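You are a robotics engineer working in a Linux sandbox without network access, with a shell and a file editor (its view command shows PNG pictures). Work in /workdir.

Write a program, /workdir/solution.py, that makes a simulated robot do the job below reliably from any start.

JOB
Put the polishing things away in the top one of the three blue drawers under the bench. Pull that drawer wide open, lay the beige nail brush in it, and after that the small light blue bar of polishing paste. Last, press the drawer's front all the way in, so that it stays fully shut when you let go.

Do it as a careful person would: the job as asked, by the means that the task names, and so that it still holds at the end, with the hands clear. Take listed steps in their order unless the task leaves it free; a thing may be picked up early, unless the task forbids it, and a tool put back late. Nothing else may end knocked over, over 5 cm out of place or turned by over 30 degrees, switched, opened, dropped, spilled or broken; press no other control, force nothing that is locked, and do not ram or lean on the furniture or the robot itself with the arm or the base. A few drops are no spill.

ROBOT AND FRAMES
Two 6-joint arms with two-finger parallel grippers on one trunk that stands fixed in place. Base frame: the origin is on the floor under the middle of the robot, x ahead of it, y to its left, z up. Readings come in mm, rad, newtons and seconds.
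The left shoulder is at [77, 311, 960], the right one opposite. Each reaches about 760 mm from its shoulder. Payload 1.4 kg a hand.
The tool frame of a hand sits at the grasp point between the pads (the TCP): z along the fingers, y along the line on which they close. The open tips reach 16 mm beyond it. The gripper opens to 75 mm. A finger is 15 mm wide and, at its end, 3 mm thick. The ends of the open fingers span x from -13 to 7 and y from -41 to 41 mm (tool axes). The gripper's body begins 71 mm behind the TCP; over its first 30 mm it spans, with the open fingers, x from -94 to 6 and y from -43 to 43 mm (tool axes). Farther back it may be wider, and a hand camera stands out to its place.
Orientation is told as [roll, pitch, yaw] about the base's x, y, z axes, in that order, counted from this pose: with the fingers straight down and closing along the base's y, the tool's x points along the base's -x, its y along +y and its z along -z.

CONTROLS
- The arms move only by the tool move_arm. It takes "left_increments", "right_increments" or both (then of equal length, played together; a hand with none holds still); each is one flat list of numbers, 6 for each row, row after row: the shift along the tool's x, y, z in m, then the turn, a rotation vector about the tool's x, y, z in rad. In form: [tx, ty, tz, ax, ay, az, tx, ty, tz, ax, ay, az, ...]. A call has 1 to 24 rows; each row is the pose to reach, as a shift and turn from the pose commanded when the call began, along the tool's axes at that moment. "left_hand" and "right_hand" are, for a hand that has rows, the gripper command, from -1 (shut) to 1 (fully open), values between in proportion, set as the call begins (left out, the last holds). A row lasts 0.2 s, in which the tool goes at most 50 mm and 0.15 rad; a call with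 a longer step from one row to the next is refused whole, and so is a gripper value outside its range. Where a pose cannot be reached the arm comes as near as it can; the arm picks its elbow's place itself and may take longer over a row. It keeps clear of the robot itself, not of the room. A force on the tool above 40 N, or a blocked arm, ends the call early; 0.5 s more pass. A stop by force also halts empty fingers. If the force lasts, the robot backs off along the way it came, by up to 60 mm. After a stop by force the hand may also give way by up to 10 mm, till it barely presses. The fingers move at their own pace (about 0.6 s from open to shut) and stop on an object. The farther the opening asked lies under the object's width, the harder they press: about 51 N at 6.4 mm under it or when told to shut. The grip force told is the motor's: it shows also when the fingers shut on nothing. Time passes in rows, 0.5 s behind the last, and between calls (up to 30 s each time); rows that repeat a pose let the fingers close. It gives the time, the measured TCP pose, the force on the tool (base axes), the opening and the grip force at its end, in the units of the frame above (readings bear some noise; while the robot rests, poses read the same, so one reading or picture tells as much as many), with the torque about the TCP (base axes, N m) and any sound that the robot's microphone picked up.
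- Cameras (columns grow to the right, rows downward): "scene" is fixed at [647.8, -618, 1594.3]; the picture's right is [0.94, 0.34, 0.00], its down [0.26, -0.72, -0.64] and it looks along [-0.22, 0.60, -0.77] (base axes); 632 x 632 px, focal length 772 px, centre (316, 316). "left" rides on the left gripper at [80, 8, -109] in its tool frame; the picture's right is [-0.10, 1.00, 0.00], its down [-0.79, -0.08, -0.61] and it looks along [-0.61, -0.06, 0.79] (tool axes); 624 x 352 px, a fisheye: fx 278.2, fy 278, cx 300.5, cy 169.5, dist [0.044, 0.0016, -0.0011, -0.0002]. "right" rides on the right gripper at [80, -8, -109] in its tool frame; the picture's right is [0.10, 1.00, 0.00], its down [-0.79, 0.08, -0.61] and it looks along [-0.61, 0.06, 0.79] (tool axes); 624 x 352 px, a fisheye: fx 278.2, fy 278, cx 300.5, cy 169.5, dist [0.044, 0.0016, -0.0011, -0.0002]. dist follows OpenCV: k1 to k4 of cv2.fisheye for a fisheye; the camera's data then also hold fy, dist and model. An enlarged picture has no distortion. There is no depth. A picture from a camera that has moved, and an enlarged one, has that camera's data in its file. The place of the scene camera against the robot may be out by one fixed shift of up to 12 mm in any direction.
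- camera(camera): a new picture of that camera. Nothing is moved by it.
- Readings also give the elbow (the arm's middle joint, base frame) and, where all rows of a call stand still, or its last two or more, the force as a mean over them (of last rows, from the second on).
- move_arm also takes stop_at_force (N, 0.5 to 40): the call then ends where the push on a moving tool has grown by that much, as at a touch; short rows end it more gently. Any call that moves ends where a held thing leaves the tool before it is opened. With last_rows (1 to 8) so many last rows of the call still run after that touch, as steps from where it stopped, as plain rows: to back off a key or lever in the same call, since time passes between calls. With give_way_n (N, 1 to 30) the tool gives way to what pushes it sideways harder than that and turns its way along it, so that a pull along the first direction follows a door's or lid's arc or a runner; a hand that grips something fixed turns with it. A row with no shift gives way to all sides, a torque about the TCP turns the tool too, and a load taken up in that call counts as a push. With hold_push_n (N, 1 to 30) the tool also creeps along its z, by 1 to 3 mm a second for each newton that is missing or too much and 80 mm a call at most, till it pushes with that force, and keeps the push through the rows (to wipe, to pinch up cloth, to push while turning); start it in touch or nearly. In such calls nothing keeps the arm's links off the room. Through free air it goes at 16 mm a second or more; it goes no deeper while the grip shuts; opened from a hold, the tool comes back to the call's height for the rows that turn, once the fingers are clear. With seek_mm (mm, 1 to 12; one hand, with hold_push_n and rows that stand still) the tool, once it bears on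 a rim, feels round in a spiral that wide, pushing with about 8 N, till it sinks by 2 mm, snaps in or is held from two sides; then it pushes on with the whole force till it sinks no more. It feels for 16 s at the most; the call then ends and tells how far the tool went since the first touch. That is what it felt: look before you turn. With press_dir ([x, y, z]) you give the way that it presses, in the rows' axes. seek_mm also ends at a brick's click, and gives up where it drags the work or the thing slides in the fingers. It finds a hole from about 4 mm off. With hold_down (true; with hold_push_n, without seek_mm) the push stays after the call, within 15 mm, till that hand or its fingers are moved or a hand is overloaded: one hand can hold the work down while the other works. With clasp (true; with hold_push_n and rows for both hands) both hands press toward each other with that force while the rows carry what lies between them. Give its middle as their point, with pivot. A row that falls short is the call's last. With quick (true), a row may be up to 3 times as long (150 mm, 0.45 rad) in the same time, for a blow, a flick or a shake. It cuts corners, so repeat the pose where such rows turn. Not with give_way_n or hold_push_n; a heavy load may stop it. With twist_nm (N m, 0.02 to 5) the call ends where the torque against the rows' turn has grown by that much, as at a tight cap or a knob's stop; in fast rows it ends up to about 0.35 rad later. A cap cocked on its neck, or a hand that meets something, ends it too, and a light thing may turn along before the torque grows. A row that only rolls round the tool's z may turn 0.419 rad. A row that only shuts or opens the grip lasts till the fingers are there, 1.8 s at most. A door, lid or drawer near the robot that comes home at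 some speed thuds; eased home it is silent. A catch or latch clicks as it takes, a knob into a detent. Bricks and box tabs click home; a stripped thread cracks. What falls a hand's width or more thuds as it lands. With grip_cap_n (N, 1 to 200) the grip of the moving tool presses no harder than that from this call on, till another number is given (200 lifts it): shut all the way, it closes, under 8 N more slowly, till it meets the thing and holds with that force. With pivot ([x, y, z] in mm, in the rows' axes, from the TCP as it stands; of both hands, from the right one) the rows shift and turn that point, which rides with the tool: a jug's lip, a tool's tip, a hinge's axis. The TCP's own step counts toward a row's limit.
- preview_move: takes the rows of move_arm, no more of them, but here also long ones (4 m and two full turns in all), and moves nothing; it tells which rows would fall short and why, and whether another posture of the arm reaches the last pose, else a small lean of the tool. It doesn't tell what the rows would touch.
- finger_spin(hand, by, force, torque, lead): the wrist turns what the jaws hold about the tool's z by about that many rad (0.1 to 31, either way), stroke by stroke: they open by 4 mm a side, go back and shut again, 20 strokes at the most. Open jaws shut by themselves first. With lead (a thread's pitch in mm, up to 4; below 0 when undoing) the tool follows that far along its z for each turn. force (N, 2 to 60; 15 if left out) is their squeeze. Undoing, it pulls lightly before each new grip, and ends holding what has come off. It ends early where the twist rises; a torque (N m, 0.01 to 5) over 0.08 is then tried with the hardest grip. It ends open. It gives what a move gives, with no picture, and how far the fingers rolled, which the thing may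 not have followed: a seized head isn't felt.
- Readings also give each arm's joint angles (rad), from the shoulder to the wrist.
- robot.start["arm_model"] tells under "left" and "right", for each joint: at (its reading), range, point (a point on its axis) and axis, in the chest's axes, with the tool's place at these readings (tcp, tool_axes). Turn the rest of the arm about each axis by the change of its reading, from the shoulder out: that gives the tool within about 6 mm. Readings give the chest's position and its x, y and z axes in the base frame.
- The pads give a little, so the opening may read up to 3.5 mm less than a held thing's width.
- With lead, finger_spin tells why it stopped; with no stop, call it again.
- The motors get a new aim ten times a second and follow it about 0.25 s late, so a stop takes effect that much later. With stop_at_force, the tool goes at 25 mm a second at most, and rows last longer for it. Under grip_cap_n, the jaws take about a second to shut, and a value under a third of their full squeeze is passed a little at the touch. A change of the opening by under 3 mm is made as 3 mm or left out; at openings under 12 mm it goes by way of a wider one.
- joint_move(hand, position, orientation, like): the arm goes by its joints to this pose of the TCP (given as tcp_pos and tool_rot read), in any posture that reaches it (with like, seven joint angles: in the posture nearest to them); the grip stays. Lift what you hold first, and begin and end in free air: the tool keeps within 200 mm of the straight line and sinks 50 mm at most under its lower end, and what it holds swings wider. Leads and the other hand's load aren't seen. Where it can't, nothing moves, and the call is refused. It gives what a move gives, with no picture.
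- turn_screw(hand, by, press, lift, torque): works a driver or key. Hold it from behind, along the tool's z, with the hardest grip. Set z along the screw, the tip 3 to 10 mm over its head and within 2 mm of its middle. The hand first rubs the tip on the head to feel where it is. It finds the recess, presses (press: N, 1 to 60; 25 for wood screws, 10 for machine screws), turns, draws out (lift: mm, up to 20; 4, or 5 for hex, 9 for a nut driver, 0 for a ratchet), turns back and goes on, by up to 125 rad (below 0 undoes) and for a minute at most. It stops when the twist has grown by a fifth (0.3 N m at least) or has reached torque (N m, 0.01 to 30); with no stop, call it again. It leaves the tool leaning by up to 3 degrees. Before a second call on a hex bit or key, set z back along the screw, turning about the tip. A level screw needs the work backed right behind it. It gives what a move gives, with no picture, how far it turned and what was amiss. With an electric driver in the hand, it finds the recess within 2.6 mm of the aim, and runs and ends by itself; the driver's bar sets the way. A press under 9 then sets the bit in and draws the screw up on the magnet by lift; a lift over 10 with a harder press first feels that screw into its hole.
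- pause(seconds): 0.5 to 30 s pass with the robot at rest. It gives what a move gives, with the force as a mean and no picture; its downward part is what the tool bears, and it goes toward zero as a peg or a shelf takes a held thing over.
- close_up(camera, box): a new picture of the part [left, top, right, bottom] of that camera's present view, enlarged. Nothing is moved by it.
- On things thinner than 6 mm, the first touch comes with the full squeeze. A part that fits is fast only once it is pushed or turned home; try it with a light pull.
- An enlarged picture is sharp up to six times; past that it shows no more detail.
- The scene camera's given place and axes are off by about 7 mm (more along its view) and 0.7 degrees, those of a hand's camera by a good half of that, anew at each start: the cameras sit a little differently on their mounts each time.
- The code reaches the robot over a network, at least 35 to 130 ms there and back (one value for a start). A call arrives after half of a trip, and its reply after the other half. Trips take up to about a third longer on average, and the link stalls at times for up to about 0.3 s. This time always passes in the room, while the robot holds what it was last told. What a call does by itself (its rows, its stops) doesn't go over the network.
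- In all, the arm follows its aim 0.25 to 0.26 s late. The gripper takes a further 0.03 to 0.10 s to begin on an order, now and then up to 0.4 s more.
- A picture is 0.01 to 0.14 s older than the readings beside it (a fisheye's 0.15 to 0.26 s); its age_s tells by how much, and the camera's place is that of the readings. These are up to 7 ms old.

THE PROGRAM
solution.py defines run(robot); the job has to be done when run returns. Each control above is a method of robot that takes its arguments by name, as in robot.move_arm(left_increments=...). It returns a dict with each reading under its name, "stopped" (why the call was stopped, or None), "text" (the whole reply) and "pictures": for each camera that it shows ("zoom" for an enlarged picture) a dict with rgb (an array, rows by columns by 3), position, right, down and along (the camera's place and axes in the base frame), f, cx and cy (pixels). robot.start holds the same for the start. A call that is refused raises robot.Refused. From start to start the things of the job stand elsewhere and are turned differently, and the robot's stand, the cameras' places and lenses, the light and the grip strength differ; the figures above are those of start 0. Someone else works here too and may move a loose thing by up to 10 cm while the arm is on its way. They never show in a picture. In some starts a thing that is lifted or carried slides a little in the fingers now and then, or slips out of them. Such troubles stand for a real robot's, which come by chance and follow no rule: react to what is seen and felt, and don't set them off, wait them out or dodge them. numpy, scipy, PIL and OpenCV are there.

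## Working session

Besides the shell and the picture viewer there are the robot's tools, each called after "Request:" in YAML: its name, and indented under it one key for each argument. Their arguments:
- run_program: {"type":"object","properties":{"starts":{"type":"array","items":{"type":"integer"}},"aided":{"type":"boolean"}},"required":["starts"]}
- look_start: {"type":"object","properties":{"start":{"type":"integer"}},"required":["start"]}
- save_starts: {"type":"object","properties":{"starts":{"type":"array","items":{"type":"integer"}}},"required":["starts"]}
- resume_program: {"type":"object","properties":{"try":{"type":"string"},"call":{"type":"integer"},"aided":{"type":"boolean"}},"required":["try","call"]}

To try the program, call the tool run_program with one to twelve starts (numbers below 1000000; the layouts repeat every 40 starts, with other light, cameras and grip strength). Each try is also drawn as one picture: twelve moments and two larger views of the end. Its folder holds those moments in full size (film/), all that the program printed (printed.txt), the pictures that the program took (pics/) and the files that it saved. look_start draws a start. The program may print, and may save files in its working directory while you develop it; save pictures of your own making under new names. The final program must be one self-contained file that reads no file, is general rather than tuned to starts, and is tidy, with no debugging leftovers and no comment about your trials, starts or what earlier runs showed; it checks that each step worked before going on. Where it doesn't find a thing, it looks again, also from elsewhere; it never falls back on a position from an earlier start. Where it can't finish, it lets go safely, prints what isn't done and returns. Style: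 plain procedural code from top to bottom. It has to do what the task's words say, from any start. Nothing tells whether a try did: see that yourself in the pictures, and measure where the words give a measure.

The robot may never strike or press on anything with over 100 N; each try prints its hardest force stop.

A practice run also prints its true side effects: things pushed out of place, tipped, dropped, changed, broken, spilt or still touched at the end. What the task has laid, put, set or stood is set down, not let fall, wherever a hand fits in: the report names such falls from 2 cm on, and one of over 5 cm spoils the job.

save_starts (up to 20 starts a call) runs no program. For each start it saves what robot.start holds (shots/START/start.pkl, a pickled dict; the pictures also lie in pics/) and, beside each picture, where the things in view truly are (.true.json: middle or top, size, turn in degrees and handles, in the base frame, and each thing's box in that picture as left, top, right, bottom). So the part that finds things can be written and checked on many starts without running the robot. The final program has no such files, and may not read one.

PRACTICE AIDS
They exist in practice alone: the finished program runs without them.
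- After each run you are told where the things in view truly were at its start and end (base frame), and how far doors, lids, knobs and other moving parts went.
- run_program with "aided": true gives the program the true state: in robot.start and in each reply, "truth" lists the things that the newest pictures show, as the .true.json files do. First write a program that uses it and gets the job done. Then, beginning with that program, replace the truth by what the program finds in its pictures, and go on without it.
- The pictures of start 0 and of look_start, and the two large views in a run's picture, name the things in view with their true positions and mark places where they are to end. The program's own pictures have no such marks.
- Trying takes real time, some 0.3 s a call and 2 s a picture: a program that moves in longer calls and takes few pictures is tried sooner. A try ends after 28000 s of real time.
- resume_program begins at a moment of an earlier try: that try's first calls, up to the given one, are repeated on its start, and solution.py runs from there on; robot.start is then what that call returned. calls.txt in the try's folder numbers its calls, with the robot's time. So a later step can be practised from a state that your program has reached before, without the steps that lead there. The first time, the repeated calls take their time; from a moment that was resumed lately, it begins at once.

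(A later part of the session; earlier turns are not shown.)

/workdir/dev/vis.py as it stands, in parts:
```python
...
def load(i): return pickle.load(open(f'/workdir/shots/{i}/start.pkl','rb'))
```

```bash
cd /workdir; cat dev/parts/d_motion.py dev/parts/e_vision.py
```

```text
# ------------------------------------------------------------------ motion

def read_pose(job, hand):
    reading = job["reading"]
    return (np.array(reading[hand + "_tcp_pos"], float),
            Rotation.from_euler("xyz", reading[hand + "_tool_rot"]).as_matrix() @ FINGERS_DOWN)


def opening_of(job, hand):
    return job["reading"][hand + "_gripper_width"]


def play(job, hand, path, step=36.0, opening=None, **options):
    """Command the hand along closely spaced poses, as its motors read them. Tells why it stopped early, if it did."""
    places, axes = path
    lengths = np.maximum(np.linalg.norm(np.diff(places, axis=0), axis=1),
                         300 * np.linalg.norm(turn_between(axes[:-1], axes[1:]), axis=1))
    travelled = np.r_[0, np.cumsum(lengths + 1e-6)]
    marks = np.linspace(0, travelled[-1], int(travelled[-1] / step) + 2)[1:]
    i = np.clip(np.searchsorted(travelled, marks) - 1, 0, len(lengths) - 1)
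    t = ((marks - travelled[i]) / (travelled[i + 1] - travelled[i]))[:, None]
    places = places[i] + t * (places[i + 1] - places[i])
    axes = turn(t * turn_between(axes[i], axes[i + 1])) @ axes[i]
    if opening is not None:
        options[hand + "_hand"] = float(np.clip(2 * opening / FULL_OPENING - 1, -1, 1))
    for rows in np.array_split(np.arange(len(marks)), (len(marks) + 23) // 24):
        origin, frame = job["command"][hand]
        increments = np.hstack([(places[rows] - origin) @ frame / 1000, turn_between(frame, axes[rows]) @ frame])
        job["reading"] = job["robot"].move_arm(**{hand + "_increments": increments.ravel().tolist()}, **options)
        if job["reading"]["stopped"]:
            job["command"][hand] = read_pose(job, hand)
            return job["reading"]["stopped"]
        job["command"][hand] = places[rows[-1]], axes[rows[-1]]
    return None


def command(job, hand, pose, **options):
    """Move the hand's command straight to a pose."""
    return play(job, hand, straight(job["command"][hand], pose), **options)


def nudge(job, hand, shift=np.zeros(3), **options):
    """Shift the hand's command; with no shift, only the fingers move."""
    place, axes = job["command"][hand]
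    return command(job, hand, (place + shift, axes), **options)


def follow(job, hand, path, **options):
    """Take the hand through free air along true poses that begin where it is."""
    places, axes = as_read(job, hand, path)
    start, frame = job["command"][hand]
    fading = np.linspace(1, 0, len(places))[:, None]
    return play(job, hand, (places + fading * (start - places[0]), turn(fading * turn_between(axes[0], frame)) @ axes),
                **options)


def settle(job, hand, pose, tolerance=3.0):
    """Make up for the joints' friction, until the hand rests close to a true pose."""
    target = as_read(job, hand, pose)
    for _ in range(3):
        place, axes = read_pose(job, hand)
        if np.linalg.norm(target[0] - place) < tolerance:
            break
        shift = np.clip(0.8 * (target[0] - place), -12, 12)
        spin = np.clip(0.5 * turn_between(axes, target[1]), -0.03, 0.03)
        command(job, hand, (job["command"][hand][0] + shift, turn(spin) @ job["command"][hand][1]))


def by_joints(hand, corners):
    """Closely spaced poses along straight pieces in joint space."""
    pieces = [np.linspace(a, b, int(np.abs(b - a).max() / 0.03) + 2) for a, b in zip(corners, corners[1:])]
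    return arm_points(hand, np.vstack(pieces))[0]


def find_way(job, hand, goal, opening):
    """Poses from where the hand is to a goal that keep clear of everything, or None."""
    here = true_pose(job, hand)
    first, last = joint_angles(hand, here)[0], joint_angles(hand, goal)[0]
    ends = np.minimum([clearance(job, hand, pose, opening, boxes=loose_boxes(job)) for pose in (here, goal)], 30)
    chance = np.random.default_rng(0)
    best = 1e9, None
    for attempt in range(400):
        if attempt == 0:
            path = straight(here, goal)
        else:
            vias = [first + t * (last - first) + chance.normal(0, 0.1 + attempt / 500, 6) * (attempt > 1)
                    for t in np.sort(chance.uniform(0.1, 0.9, 1 + attempt % 2))]
            path = by_joints(hand, [first, *np.clip(vias, JOINT_LOW + [0, 0, 0.6, 0, 0, 0], JOINT_HIGH), last])
        lengths = np.linalg.norm(np.diff(path[0], axis=0), axis=1)
        travelled = np.r_[0, np.cumsum(lengths)]
        needed = np.minimum(np.minimum(ends[0] - 3 + 0.1 * travelled, ends[1] - 3 + 0.1 * (travelled[-1] - travelled)), 30)
        lack = np.max(needed - clearance(job, hand, path, opening, boxes=loose_boxes(job)))
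        cost = travelled[-1] + 150 * np.linalg.norm(turn_between(path[1][:-1], path[1][1:]), axis=1).sum()
        if lack < 8 and cost + 50 * max(lack, 0) < best[0]:
            best = cost + 50 * max(lack, 0), path
        if best[1] is not None and (attempt >= 60 or (attempt < 2 and lack <= 0)):
            break
    return best[1]


def travel(job, hand, goal, opening=None):
    """Bring the empty hand to a true pose."""
    for _ in range(2):
        path = find_way(job, hand, goal, max(opening_of(job, hand), opening or 0))
        if path is None:
            raise Trouble("there is no clear way for the %s hand" % hand)
        if not follow(job, hand, path, opening=opening):
            return
    raise Trouble("the %s hand was stopped on its way" % hand)


def rest(job, hand):
    """Put the hand out of the way, on its own side."""
    goal = ARM_ROOT[hand] + [140, 170 * SIDE[hand], 50], tool_axes(0.9 * SIDE[hand], 0.0)
    if np.linalg.norm(true_pose(job, hand)[0] - goal[0]) > 30:
        travel(job, hand, goal)


# ---------------------------------------------------------------- pictures

def camera_pose(picture, shift=np.zeros(6)):
    """The camera's place and axes (right, down, along), corrected by a shift and a rotation vector."""
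    u, _, v = np.linalg.svd(np.stack([picture["right"], picture["down"], picture["along"]], 1))
    return np.asarray(picture["position"], float) + shift[:3], turn(shift[3:6]) @ u @ v


def project(picture, camera, points):
    """Pixels of points in the base frame."""
    c = (np.asarray(points, float) - camera[0]) @ camera[1]
    if picture.get("model") == "fisheye":
        off_axis = np.hypot(c[..., 0], c[..., 1]) + 1e-9
        angle = np.arctan2(off_axis, c[..., 2])
        scale = angle * np.polyval([*picture["dist"][::-1], 1.0], angle ** 2) / off_axis
    else:
        scale = 1 / np.maximum(c[..., 2], 1.0)
    focal = np.array([picture["f"], picture.get("fy", picture["f"])])
    return np.array([picture["cx"], picture["cy"]]) + focal * scale[..., None] * c[..., :2]


def cast(picture, camera, pixels, height):
    """Where the rays of these pixels meet a level plane; rays that miss it end far away."""
    focal = np.array([picture["f"], picture.get("fy", picture["f"])])
    flat = (np.asarray(pixels, float) - [picture["cx"], picture["cy"]]) / focal
    depth = np.ones_like(flat[..., :1])
    if picture.get("model") == "fisheye":
        angle = bent = np.linalg.norm(flat, axis=-1, keepdims=True)
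        for _ in range(6):
            angle = bent / np.polyval([*picture["dist"][::-1], 1.0], angle ** 2)
        flat, depth = unit(flat) * np.sin(angle), np.cos(angle)
    rays = np.concatenate([flat, depth], -1) @ camera[1].T
    return camera[0] + rays * abs(height - camera[0][2]) / np.maximum(-rays[..., 2:], 1e-3)


def sample(image, pixels, outside=np.nan):
    return map_coordinates(image, [pixels[..., 1] - 0.5, pixels[..., 0] - 0.5], order=1, cval=outside)


def log_colours(picture, white):
    """Logarithms of red, green and blue, with the camera's colour cast taken out."""
    return np.log(cv2.GaussianBlur(picture["rgb"].astype(np.float32), (0, 0), 0.7) + 4) - white.astype(np.float32)


def blueness(picture, white):
    """About 0.3 on the drawer fronts, 0 on grey things and -1 on the bench's orange edge."""
    colours = log_colours(picture, white)
    return (colours[..., 1] + colours[..., 2]) / 2 - colours[..., 0]


def colour_cast(picture, grey_points):
    """The camera's tint, read off points that are known to be grey."""
    pixels = project(picture, camera_pose(picture), grey_points)
    colours = log_colours(picture, np.zeros(3))
    seen = np.stack([sample(colours[..., k], pixels) for k in range(3)], -1)
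    seen = seen[np.isfinite(seen).all(1)]
    seen = seen - seen.mean(1, keepdims=True)
    seen = seen[np.abs(seen).max(1) < 0.2]
    return np.median(seen, 0) if len(seen) else np.zeros(3)


def hidden_by_gripper(picture, pose, opening):
    """The pixels of a hand camera that show its own gripper or lie outside its lens."""
    rows, columns = picture["rgb"].shape[:2]
    hidden = np.zeros((rows, columns), np.uint8)
    finger = np.array([(7, 0, 16), (-13, 0, 16), (7, 4, 16), (-13, 4, 16), (7, 0, -45), (7, 27, -45),
                       (-94, 0, -45), (-94, 12, -45), (-50, 0, -20)]) + [0, opening / 2, 0]
    body = np.stack(grid([10, -94], [-48, 0, 48], [-45, -150]), 1)
    for part in (finger, finger * [1, -1, 1], body):
        outline = project(picture, camera_pose(picture), pose[0] + part @ pose[1].T)
        cv2.fillConvexPoly(hidden, cv2.convexHull(np.clip(outline, -9000, 9000).astype(np.int32)), 1)
    rim = 2 * int(0.025 * picture["f"]) + 1
    hidden = cv2.dilate(hidden, np.ones((rim, rim), np.uint8))
    if picture.get("model") == "fisheye":
        row, column = np.mgrid[:rows, :columns]
        hidden[np.hypot(column - picture["cx"], row - picture["cy"]) > 1.11 * picture["f"]] = 1
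    return hidden


def behind_boxes(eye, points, boxes):
    """Which points are hidden from the eye by one of the boxes (low corner, high corner)."""
    ray = (points - eye + 1e-9)[:, None, None]
    crossings = (np.asarray(boxes, float) - eye) / ray
    enters, leaves = crossings.min(2).max(-1), crossings.max(2).min(-1)
    return ((enters < leaves) & (enters > 0) & (enters < 0.97)).any(1)


# ---------------------------------------------------- seeing the furniture

STRIP, FRONT_LEVEL, FRONT_SIDE, BAR, BAR_END = range(5)


def box_outline(eye, low, high, spacing):
    """Points on a box's outline as seen from the eye: place, direction of the edge and a way into the box."""
    corners, marks = np.array([low, high], float), []
    for along, a, b in ((1, 0, 2), (2, 0, 1)):
        for i, j in ((0, 0), (0, 1), (1, 0), (1, 1)):
            if ((eye[a] > corners[i, a]) == i) != ((eye[b] > corners[j, b]) == j):
                inward = np.eye(3)[a] * (1 - 2 * i) + np.eye(3)[b] * (1 - 2 * j)
                for t in np.arange(low[along] + spacing / 2, high[along], spacing):
                    place = np.zeros(3)
                    place[[along, a, b]] = t, corners[i, a], corners[j, b]
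                    marks.append((place, np.eye(3)[along], inward))
    return marks


def furniture_marks(eye, out):
    """The furniture's edges that can be seen from the eye when the top drawer is so far out.

    Gives, for each mark, its place, its edge's direction, a way to the coloured side, its kind
    and whether it moves with the top drawer.
    """
    x, y, z = np.eye(3)
    strip = (BENCH_EDGE, BENCH_END, BENCH_UNDERSIDE), (BENCH_EDGE + 2, 750, BENCH_TOP - 1)
    marks = [(*m, STRIP, False) for m in box_outline(eye, *strip, 18) if m[1][1]]
    for top in (True, False):
        low = (FRONT_FACE - out * top, -FRONT_HALF, FRONT_SEAM if top else FRONT_FOOT)
        high = (FRONT_BACK - out if top and out > 20 else low[0] + 6, FRONT_HALF, FRONT_TOP if top else FRONT_SEAM)
        marks += [(*m, FRONT_LEVEL if m[1][1] else FRONT_SIDE, top) for m in box_outline(eye, low, high, 14)
                  if m[0][2] != FRONT_SEAM or (top and out > 150)]
    for height in HANDLE_HEIGHTS:
        top = height == HANDLE_HEIGHTS[0]
        middle = height * z - out * top * x
        marks += [(middle + t * y, y, z, BAR, top) for t in np.linspace(-48, 48, 14)]
        marks += [(middle + s * HANDLE_HALF * y + t * z, z, s * y, BAR_END, top) for s in (-1, 1) for t in (-1, 0, 1)]
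    marks = [np.array(column) for column in zip(*marks)]
    solids = [((BENCH_EDGE + 4, BENCH_END, BENCH_UNDERSIDE + 3), (700, 1000, BENCH_TOP - 3)),
              ((FRONT_FACE - out + 4, -DRAWER_HALF, FRONT_SEAM + 3), (400, DRAWER_HALF, DRAWER_RIM))]
    seen = ~behind_boxes(eye, marks[0], solids)
    return [column[seen] for column in marks]


def find_marks(job, picture, camera, blue, hidden, marks, reach):
    """Search across each mark for its edge. Gives which were found, where, and the searches' directions."""
    place, along, inward, kind = marks[:4]
    pixel = project(picture, camera, from_bench(job, place))
    tangent = unit(project(picture, camera, from_bench(job, place + along)) - pixel)
    inside = unit(project(picture, camera, from_bench(job, place + inward)) - pixel)
    across = tangent[:, ::-1] * [1, -1]
    across *= np.sign((across * inside).sum(1, keepdims=True))
    across[kind == BAR_END] = inside[kind == BAR_END]
    steps = np.arange(-reach, reach + 0.1, 0.5)

    def profile(offset, image=blue, outside=np.nan):
        return sample(image, pixel[:, None] + across[:, None] * (steps + offset)[..., None], outside)

    within, beyond = (profile(0.5) + profile(1.5)) / 2, (profile(-0.5) + profile(-1.5)) / 2
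    radius = HANDLE_RADIUS * picture["f"] / np.linalg.norm(from_bench(job, place) - camera[0], axis=1, keepdims=True)
    core = np.maximum(radius - 1, 0)
    grey_bar = np.minimum(profile(radius + 1) - profile(core), profile(-radius - 1) - profile(-core)) / 0.16
    score = np.select([kind[:, None] == STRIP, kind[:, None] == BAR],
                      [(beyond - within) / 0.7 * (within < -0.4), grey_bar * (profile(0) > -0.25)],
                      (within - beyond) / 0.22 * (within > 0.12) * (beyond > -0.4))
    free = profile(0, hidden, 1) == 0
    score = np.nan_to_num(score) * free
    best = np.argmax(np.minimum(score, 1.0) * (1 - 0.3 * np.abs(steps) / reach) + 0.2 * score, 1)
    found = (score[np.arange(len(best)), best] > 0.4) & (np.abs(steps[best]) < reach)
    return found, pixel + across * steps[best][:, None], across, free[:, len(steps) // 2]


def fit_furniture(job, picture, white, hidden, spread, reach, out, out_spread=0.01, start=np.zeros(6)):
    """Line the furniture up with a picture.

    Gives the camera's correction (shift, rotation vector), how far the top drawer is out,
    and for each kind of mark the share of those in view that agree with the picture.
    """
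    blue = blueness(picture, white)
    camera = camera_pose(picture, start)
    spread = np.array([spread[0]] * 3 + [spread[1]] * 3 + [out_spread])
    x = np.zeros(7)
    every = (STRIP, FRONT_LEVEL, FRONT_SIDE, BAR, BAR_END)
    stages = [(reach, every[:3]), (reach * 0.6, every[:3]), (reach * 0.4, every[:4]),
              (reach * 0.6, (STRIP, FRONT_LEVEL, BAR, BAR_END)), (8, every), (4, every)]

    def moved(x):
        return camera[0] + x[:3], turn(x[3:6]) @ camera[1]

    def misses(x, marks, pixel, across):
        place = marks[0] - np.outer(marks[4], [x[6], 0, 0])
        return ((project(picture, moved(x), from_bench(job, place)) - pixel) * across).sum(1)

    for reach, kinds in stages:
        marks = furniture_marks(to_bench(job, moved(x)[0]), out + x[6])
        found, pixel, across, in_view = find_marks(job, picture, moved(x), blue, hidden, marks, round(reach))
        marks[0] = marks[0] + np.outer(marks[4], [x[6], 0, 0])
        used = found & np.isin(marks[3], kinds)
        x = solve(lambda v: misses(v, marks, pixel, across)[used], x, spread, max(reach / 5, 0.8))
    agrees = found & (np.abs(misses(x, marks, pixel, across)) < 1.5)
    shares = [agrees[marks[3] == kind].sum() / max((in_view & (marks[3] == kind)).sum(), 6) for kind in every]
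    shift = np.r_[start[:3] + x[:3], turn_between(np.eye(3), turn(x[3:6]) @ turn(start[3:]))]
    return shift, out + x[6], shares


def guess_bench(picture, white):
    """The bench frame, roughly: a long thin orange edge with a blue cabinet under it."""
    camera = camera_pose(picture)
    blue = blueness(picture, white)
    orange = (blue < -0.55).astype(np.uint8)
    orange -= cv2.morphologyEx(orange, cv2.MORPH_OPEN, np.ones((31, 31), np.uint8))
    front = ((blue > 0.15) & (blue < 0.6)).astype(np.float32)
    points = cast(picture, camera, np.argwhere(orange)[:, ::-1] + 0.5, (BENCH_TOP + BENCH_UNDERSIDE) / 2)
    points = points[np.hypot(points[:, 0], points[:, 1]) < 1300]
    yaws, bins = np.radians(np.arange(-100, 100, 0.5)), np.arange(200, 1000, 5.0)
    votes = np.array([np.histogram(points @ level(yaw), bins)[0] for yaw in yaws], np.float32)
    votes = cv2.GaussianBlur(votes, (0, 0), 1.5)
    side, height = grid(np.arange(-FRONT_HALF - 100, FRONT_HALF + 100, 12.0), np.arange(120.0, FRONT_TOP, 25.0))
    face = np.stack([0 * side + FRONT_FACE, side, height], 1)
    edge = np.array([(BENCH_EDGE, y, BENCH_TOP - 15) for y in np.arange(BENCH_END - 100, BENCH_END + 100, 4.0)])
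    slab = [((BENCH_EDGE, BENCH_END, BENCH_UNDERSIDE), (700, 1000, BENCH_TOP))]
    near_orange = cv2.dilate(orange, np.ones((5, 5), np.uint8)).astype(np.float32)
    best, most = (0.0, None), votes.max() + 1e-9
    for _ in range(5):
        i, j = np.unravel_index(votes.argmax(), votes.shape)
        axes = turn(yaws[i] * UP)
        for aside in np.arange(-900, 900, 8.0):
            origin = axes @ [bins[j] + 2.5 - BENCH_EDGE, aside, 0]
            seen = ~behind_boxes((camera[0] - origin) @ axes, face, slab)
            on_face = sample(front, project(picture, camera, origin + face @ axes.T), 0) * seen
            on_edge = sample(near_orange, project(picture, camera, origin + edge @ axes.T), 0)
            score = on_face @ np.where(np.abs(side) < FRONT_HALF, 1, -1) + 2 * on_edge @ np.sign(edge[:, 1] - BENCH_END)
            if score * votes[i, j] / most > best[0]:
                best = score * votes[i, j] / most, (origin, axes)
        votes[max(i - 12, 0):i + 13, max(j - 12, 0):j + 13] = 0
    return best[1] if best[0] > 20 else None
```

```bash
cd /workdir; cat dev/e3.py dev/logwrap.py dev/vis.py dev/t2.py; nproc; free -g
```

```text
def as_read(job,hand,pose): return pose
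def true_pose(job,hand): return read_pose(job,hand)
def loose_boxes(job): return [((0,-250,780),(330,600,820))]
def run(robot):
    th={t['name']:t for t in robot.start['truth']}
    t=th['top drawer'];n=-unit(t['axis']);o=np.array(t['handles'][0]);o[2]=0
    job=dict(robot=robot,reading=robot.start,out=0,bench=(o,np.stack([n,np.cross(UP,n),UP],1)),command={})
    for h in HANDS: job['command'][h]=read_pose(job,h)
    rg=np.random.default_rng(int(abs(o[0])+robot.start['left_tcp_pos'][0]))
    for h,other in(HANDS,HANDS[::-1]):
        rest(job,other)
        k=0
        for _ in range(100000):
            if k>=11: break
            p=from_bench(job,[rg.uniform(-330,-40),rg.uniform(-200,250),rg.uniform(600,900)])
            R=tool_axes(np.arctan2(n[1],n[0])+rg.uniform(-1.8,1.8),rg.uniform(-.6,1.3),rg.uniform(-1.2,1.2))
            cam=p+R@[80,0,-109];d=unit(from_bench(job,[0,0,620])-cam)@R
            if d@unit([-.4,0,.92])<.96 or to_bench(job,cam)[0]>-110 or clearance(job,h,(p,R),75,boxes=loose_boxes(job))<40 or joint_angles(h,(p,R))[1]<5: continue
            try: travel(job,h,(p,R),75)
            except Trouble as e: print(e);continue
            pp,RR=read_pose(job,h);k+=1
            print(h,np.degrees(joint_angles(h,(p,R))[0]),pp-p,np.degrees(turn_between(R,RR)),job['reading'][h+'_wrist_force'])
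            robot.camera(camera=h)

import pickle as _pickle, time as _time
class _Logged:
    def __init__(s,robot):
        s._r=robot;s.start=robot.start;s.Refused=robot.Refused;s.log=[dict(robot.start,call='start',args={})];s.notes=[]
    def __getattr__(s,n):
        f=getattr(s._r,n)
        def g(**kw):
            r=f(**kw);d=dict(r,call=n,args=kw);s.log.append(d)
            if r.get('stopped'): print('   [call %d %s stopped: %s]'%(len(s.log)-1,n,r['stopped']))
            for k in r:
                if 'sound' in k or 'heard' in k: print('   [call %d %s: %s]'%(len(s.log)-1,k,r[k]))
            return r
        return g
    def note(s,**kw): s.notes.append(dict(kw,at=len(s.log)-1))
_run=run
def run(robot):
    w=_Logged(robot);np.set_printoptions(precision=1,suppress=True,linewidth=200)
    try: _run(w)
    finally: _pickle.dump((w.log,w.notes),open('log.pkl','wb'))
import numpy as np, cv2, json, pickle
from scipy.spatial.transform import Rotation as Rot
from scipy.optimize import least_squares
Z=np.array([0,0,1.])
def axes(pic):
    A=np.stack([pic['right'],pic['down'],pic['along']],1).astype(float)
    u,_,v=np.linalg.svd(A);return u@v
def cam_project(pic,c):
    if pic.get('model')=='fisheye':
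        r=np.hypot(c[...,0],c[...,1])+1e-9;t=np.arctan2(r,c[...,2]);k=pic['dist'];t2=t*t
        s=t*(1+t2*(k[0]+t2*(k[1]+t2*(k[2]+t2*k[3]))))/r
    else: s=1/np.maximum(c[...,2],1e-3)
    return np.stack([pic['cx']+pic['f']*s*c[...,0],pic['cy']+pic.get('fy',pic['f'])*s*c[...,1]],-1)
def project(pic,P,d=None):
    A=axes(pic);o=np.array(pic['position'])
    if d is not None: A=Rot.from_rotvec(d[3:6]).as_matrix()@A;o=o+d[:3]
    return cam_project(pic,(np.asarray(P,float)-o)@A)
def things(i):
    th={}
    for c in ['scene','right','left']:
        for t in json.load(open(f'/workdir/shots/{i}/pics/000_{c}.true.json'))['things']: th.setdefault(t['name'],t)
    return th
def bench(th):
    t=th['top drawer'];n=-np.array(t['axis']);n/=np.linalg.norm(n);o=np.array(t['handles'][0])+n*t['now'];o[2]=0
    return o,np.stack([n,np.cross(Z,n),Z],1)
def corners(t):
    c=np.array(t['centre']);s=np.array(t['size'])/2;R=Rot.from_euler('z',t['yaw'],degrees=True).as_matrix()
    return c+np.array([[a,b,d] for a in(-1,1) for b in(-1,1) for d in(-1,1)])*s@R.T
def load(i): return pickle.load(open(f'/workdir/shots/{i}/start.pkl','rb'))
import sys,time;sys.path.insert(0,'/workdir/dev')
import vis,os
for f in ['a_head','b_kin','e_vision']: exec(open(f'/workdir/dev/parts/{f}.py').read())
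def rd_pose(r,h): return np.array(r[h+'_tcp_pos']),Rotation.from_euler('xyz',r[h+'_tool_rot']).as_matrix()@FINGERS_DOWN
for i in sorted(int(d) for d in os.listdir('shots')):
    s=vis.load(i);pic=s['pictures']['scene'];o,B=vis.bench(vis.things(i));t=time.time()
    body=np.stack(grid(np.linspace(-60,-28,5),np.linspace(-15,15,5),np.linspace(-170,-80,10)),1)
    white=colour_cast(pic,np.vstack([rd_pose(s,h)[0]+body@rd_pose(s,h)[1].T for h in HANDS]))
    g=guess_bench(pic,white)
    if g is None: print(i,'NONE');continue
    job={'bench':g};e0=(g[0]-o)@B;y0=np.degrees(turn_between(B,g[1])[2])
    sh,out,shares=fit_furniture(job,pic,white,np.zeros((632,632),np.uint8),(40,.02),25,0)
    cam=camera_pose(pic);c2=camera_pose(pic,sh)
    # bench as the uncorrected camera would have it
    M=cam[1]@c2[1].T;oo=cam[0]+M@(from_bench(job,[0,100,720])-c2[0]);
    print(i,np.round(white,2),np.round(e0[:2]),round(y0,1),'->',np.round((oo-o)@B-[0,100,720]),np.round(np.degrees(turn_between(B,M@g[1])),1),np.round(shares,2),round(time.time()-t,1))
2
               total        used        free      shared  buff/cache   available
Mem:               3           0           3           0           0           3
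Swap:              0           0           0
```

```bash
cd /workdir; ls runs/005_start2 runs/005_start2/pics | head -50; cat > dev/build.sh <<'EOF'
#!/bin/bash
# usage: build.sh [extra files...]
cd /workdir
cat dev/parts/*.py "$@" > solution.py
EOF
chmod +x dev/build.sh
python3 - <<'EOF'
import pickle,numpy as np,cv2
log,notes=pickle.load(open('runs/005_start2/log.pkl','rb'))
ims=[e['pictures'][e['args']['camera']]['rgb'] for e in log if e['call']=='camera']
print(len(ims),ims[0].shape)
e=[e for e in log if e['call']=='camera'][0]
print({k:(v if k!='rgb' else None) for k,v in list(e['pictures'].values())[0].items()})
print({k:v for k,v in log[1].items() if k not in('truth','args','pictures')})
ims=ims[:6]+ims[11:17]
cv2.imwrite('pics/m1.png',cv2.resize(np.vstack([np.hstack(ims[i:i+3]) for i in range(0,12,3)]),None,fx=.8,fy=.8)[...,::-1])
EOF
```

```text
runs/005_start2:
calls.txt
film
film.png
log.pkl
pics
printed.txt
solution.py

runs/005_start2/pics:
000_left.json
000_left.png
000_right.json
000_right.png
000_scene.json
000_scene.png
004_left.json
004_left.png
006_left.json
006_left.png
008_left.json
008_left.png
011_left.json
011_left.png
013_left.json
013_left.png
016_left.json
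016_left.png
018_left.json
018_left.png
021_left.json
021_left.png
023_left.json
023_left.png
026_left.json
026_left.png
028_left.json
028_left.png
032_right.json
032_right.png
035_right.json
035_right.png
038_right.json
038_right.png
040_right.json
040_right.png
042_right.json
042_right.png
045_right.json
045_right.png
22 (352, 624, 3)
{'position': array([371.7, -46.4, 784.2]), 'right': array([0.3853, 0.9137, 0.1289]), 'down': array([ 0.163 , -0.205 ,  0.9652]), 'along': array([ 0.9083, -0.3509, -0.2279]), 'f': 278.2, 'cx': 300.5, 'cy': 169.5, 'fy': 278.0, 'dist': array([ 0.044 ,  0.0016, -0.0011, -0.0002]), 'model': 'fisheye', 'age_s': 0.169, 'rgb': None}
{'stopped': None, 'text': "clock: 2.4\nleft_tcp_pos: [301.2, 146.9, 970.3]\nleft_tool_rot: [0.005, -0.007, -0.002]\nleft_wrist_force: [0.7, 0.2, 0.0]\nleft_moment: [0.02, 0.03, -0.04]\nleft_gripper_width: 74.9\nleft_grasp_force: 0.0\nleft_joint angles: [0.496, 0.192, 0.0, 1.651, 1.295, 1.578, 0.496]\nleft_elbow: [122.0, 266.0, 1219.0]\nright_tcp_pos: [197.7, -468.1, 1008.1]\nright_tool_rot: [-0.002, -0.002, -0.903]\nright_wrist_force: [-2.1, 5.4, -4.6]\nright_moment: [-0.08, 0.05, -0.1]\nright_gripper_width: 74.9\nright_grasp_force: 0.0\nright_joint angles: [-0.887, -0.038, 0.0, 1.751, 1.428, 1.573, 0.016]\nright_elbow: [66.0, -308.2, 1224.2]\nright joints allow a turn about the tool's z of: [2.094, -2.094]\nchest position: [-0.1, -0.0, 960.0]\nchest axes: [[1.0, 0.0, 0.0], [0.0, 1.0, 0.0], [0.0, 0.0, 1.0]]", 'clock': 2.4, 'left_tcp_pos': [301.2, 146.9, 970.3], 'left_tool_rot': [0.005, -0.007, -0.002], 'left_wrist_force': [0.7, 0.2, 0.0], 'left_moment': [0.02, 0.03, -0.04], 'left_gripper_width': 74.9, 'left_grasp_force': 0.0, 'left_joint angles': [0.496, 0.192, 0.0, 1.651, 1.295, 1.578, 0.496], 'left_elbow': [122.0, 266.0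, 1219.0], 'right_tcp_pos': [197.7, -468.1, 1008.1], 'right_tool_rot': [-0.002, -0.002, -0.903], 'right_wrist_force': [-2.1, 5.4, -4.6], 'right_moment': [-0.08, 0.05, -0.1], 'right_gripper_width': 74.9, 'right_grasp_force': 0.0, 'right_joint angles': [-0.887, -0.038, 0.0, 1.751, 1.428, 1.573, 0.016], 'right_elbow': [66.0, -308.2, 1224.2], "right joints allow a turn about the tool's z of": [2.094, -2.094], 'chest position': [-0.1, -0.0, 960.0], 'chest axes': [[1.0, 0.0, 0.0], [0.0, 1.0, 0.0], [0.0, 0.0, 1.0]], 'call': 'move_arm'}
```

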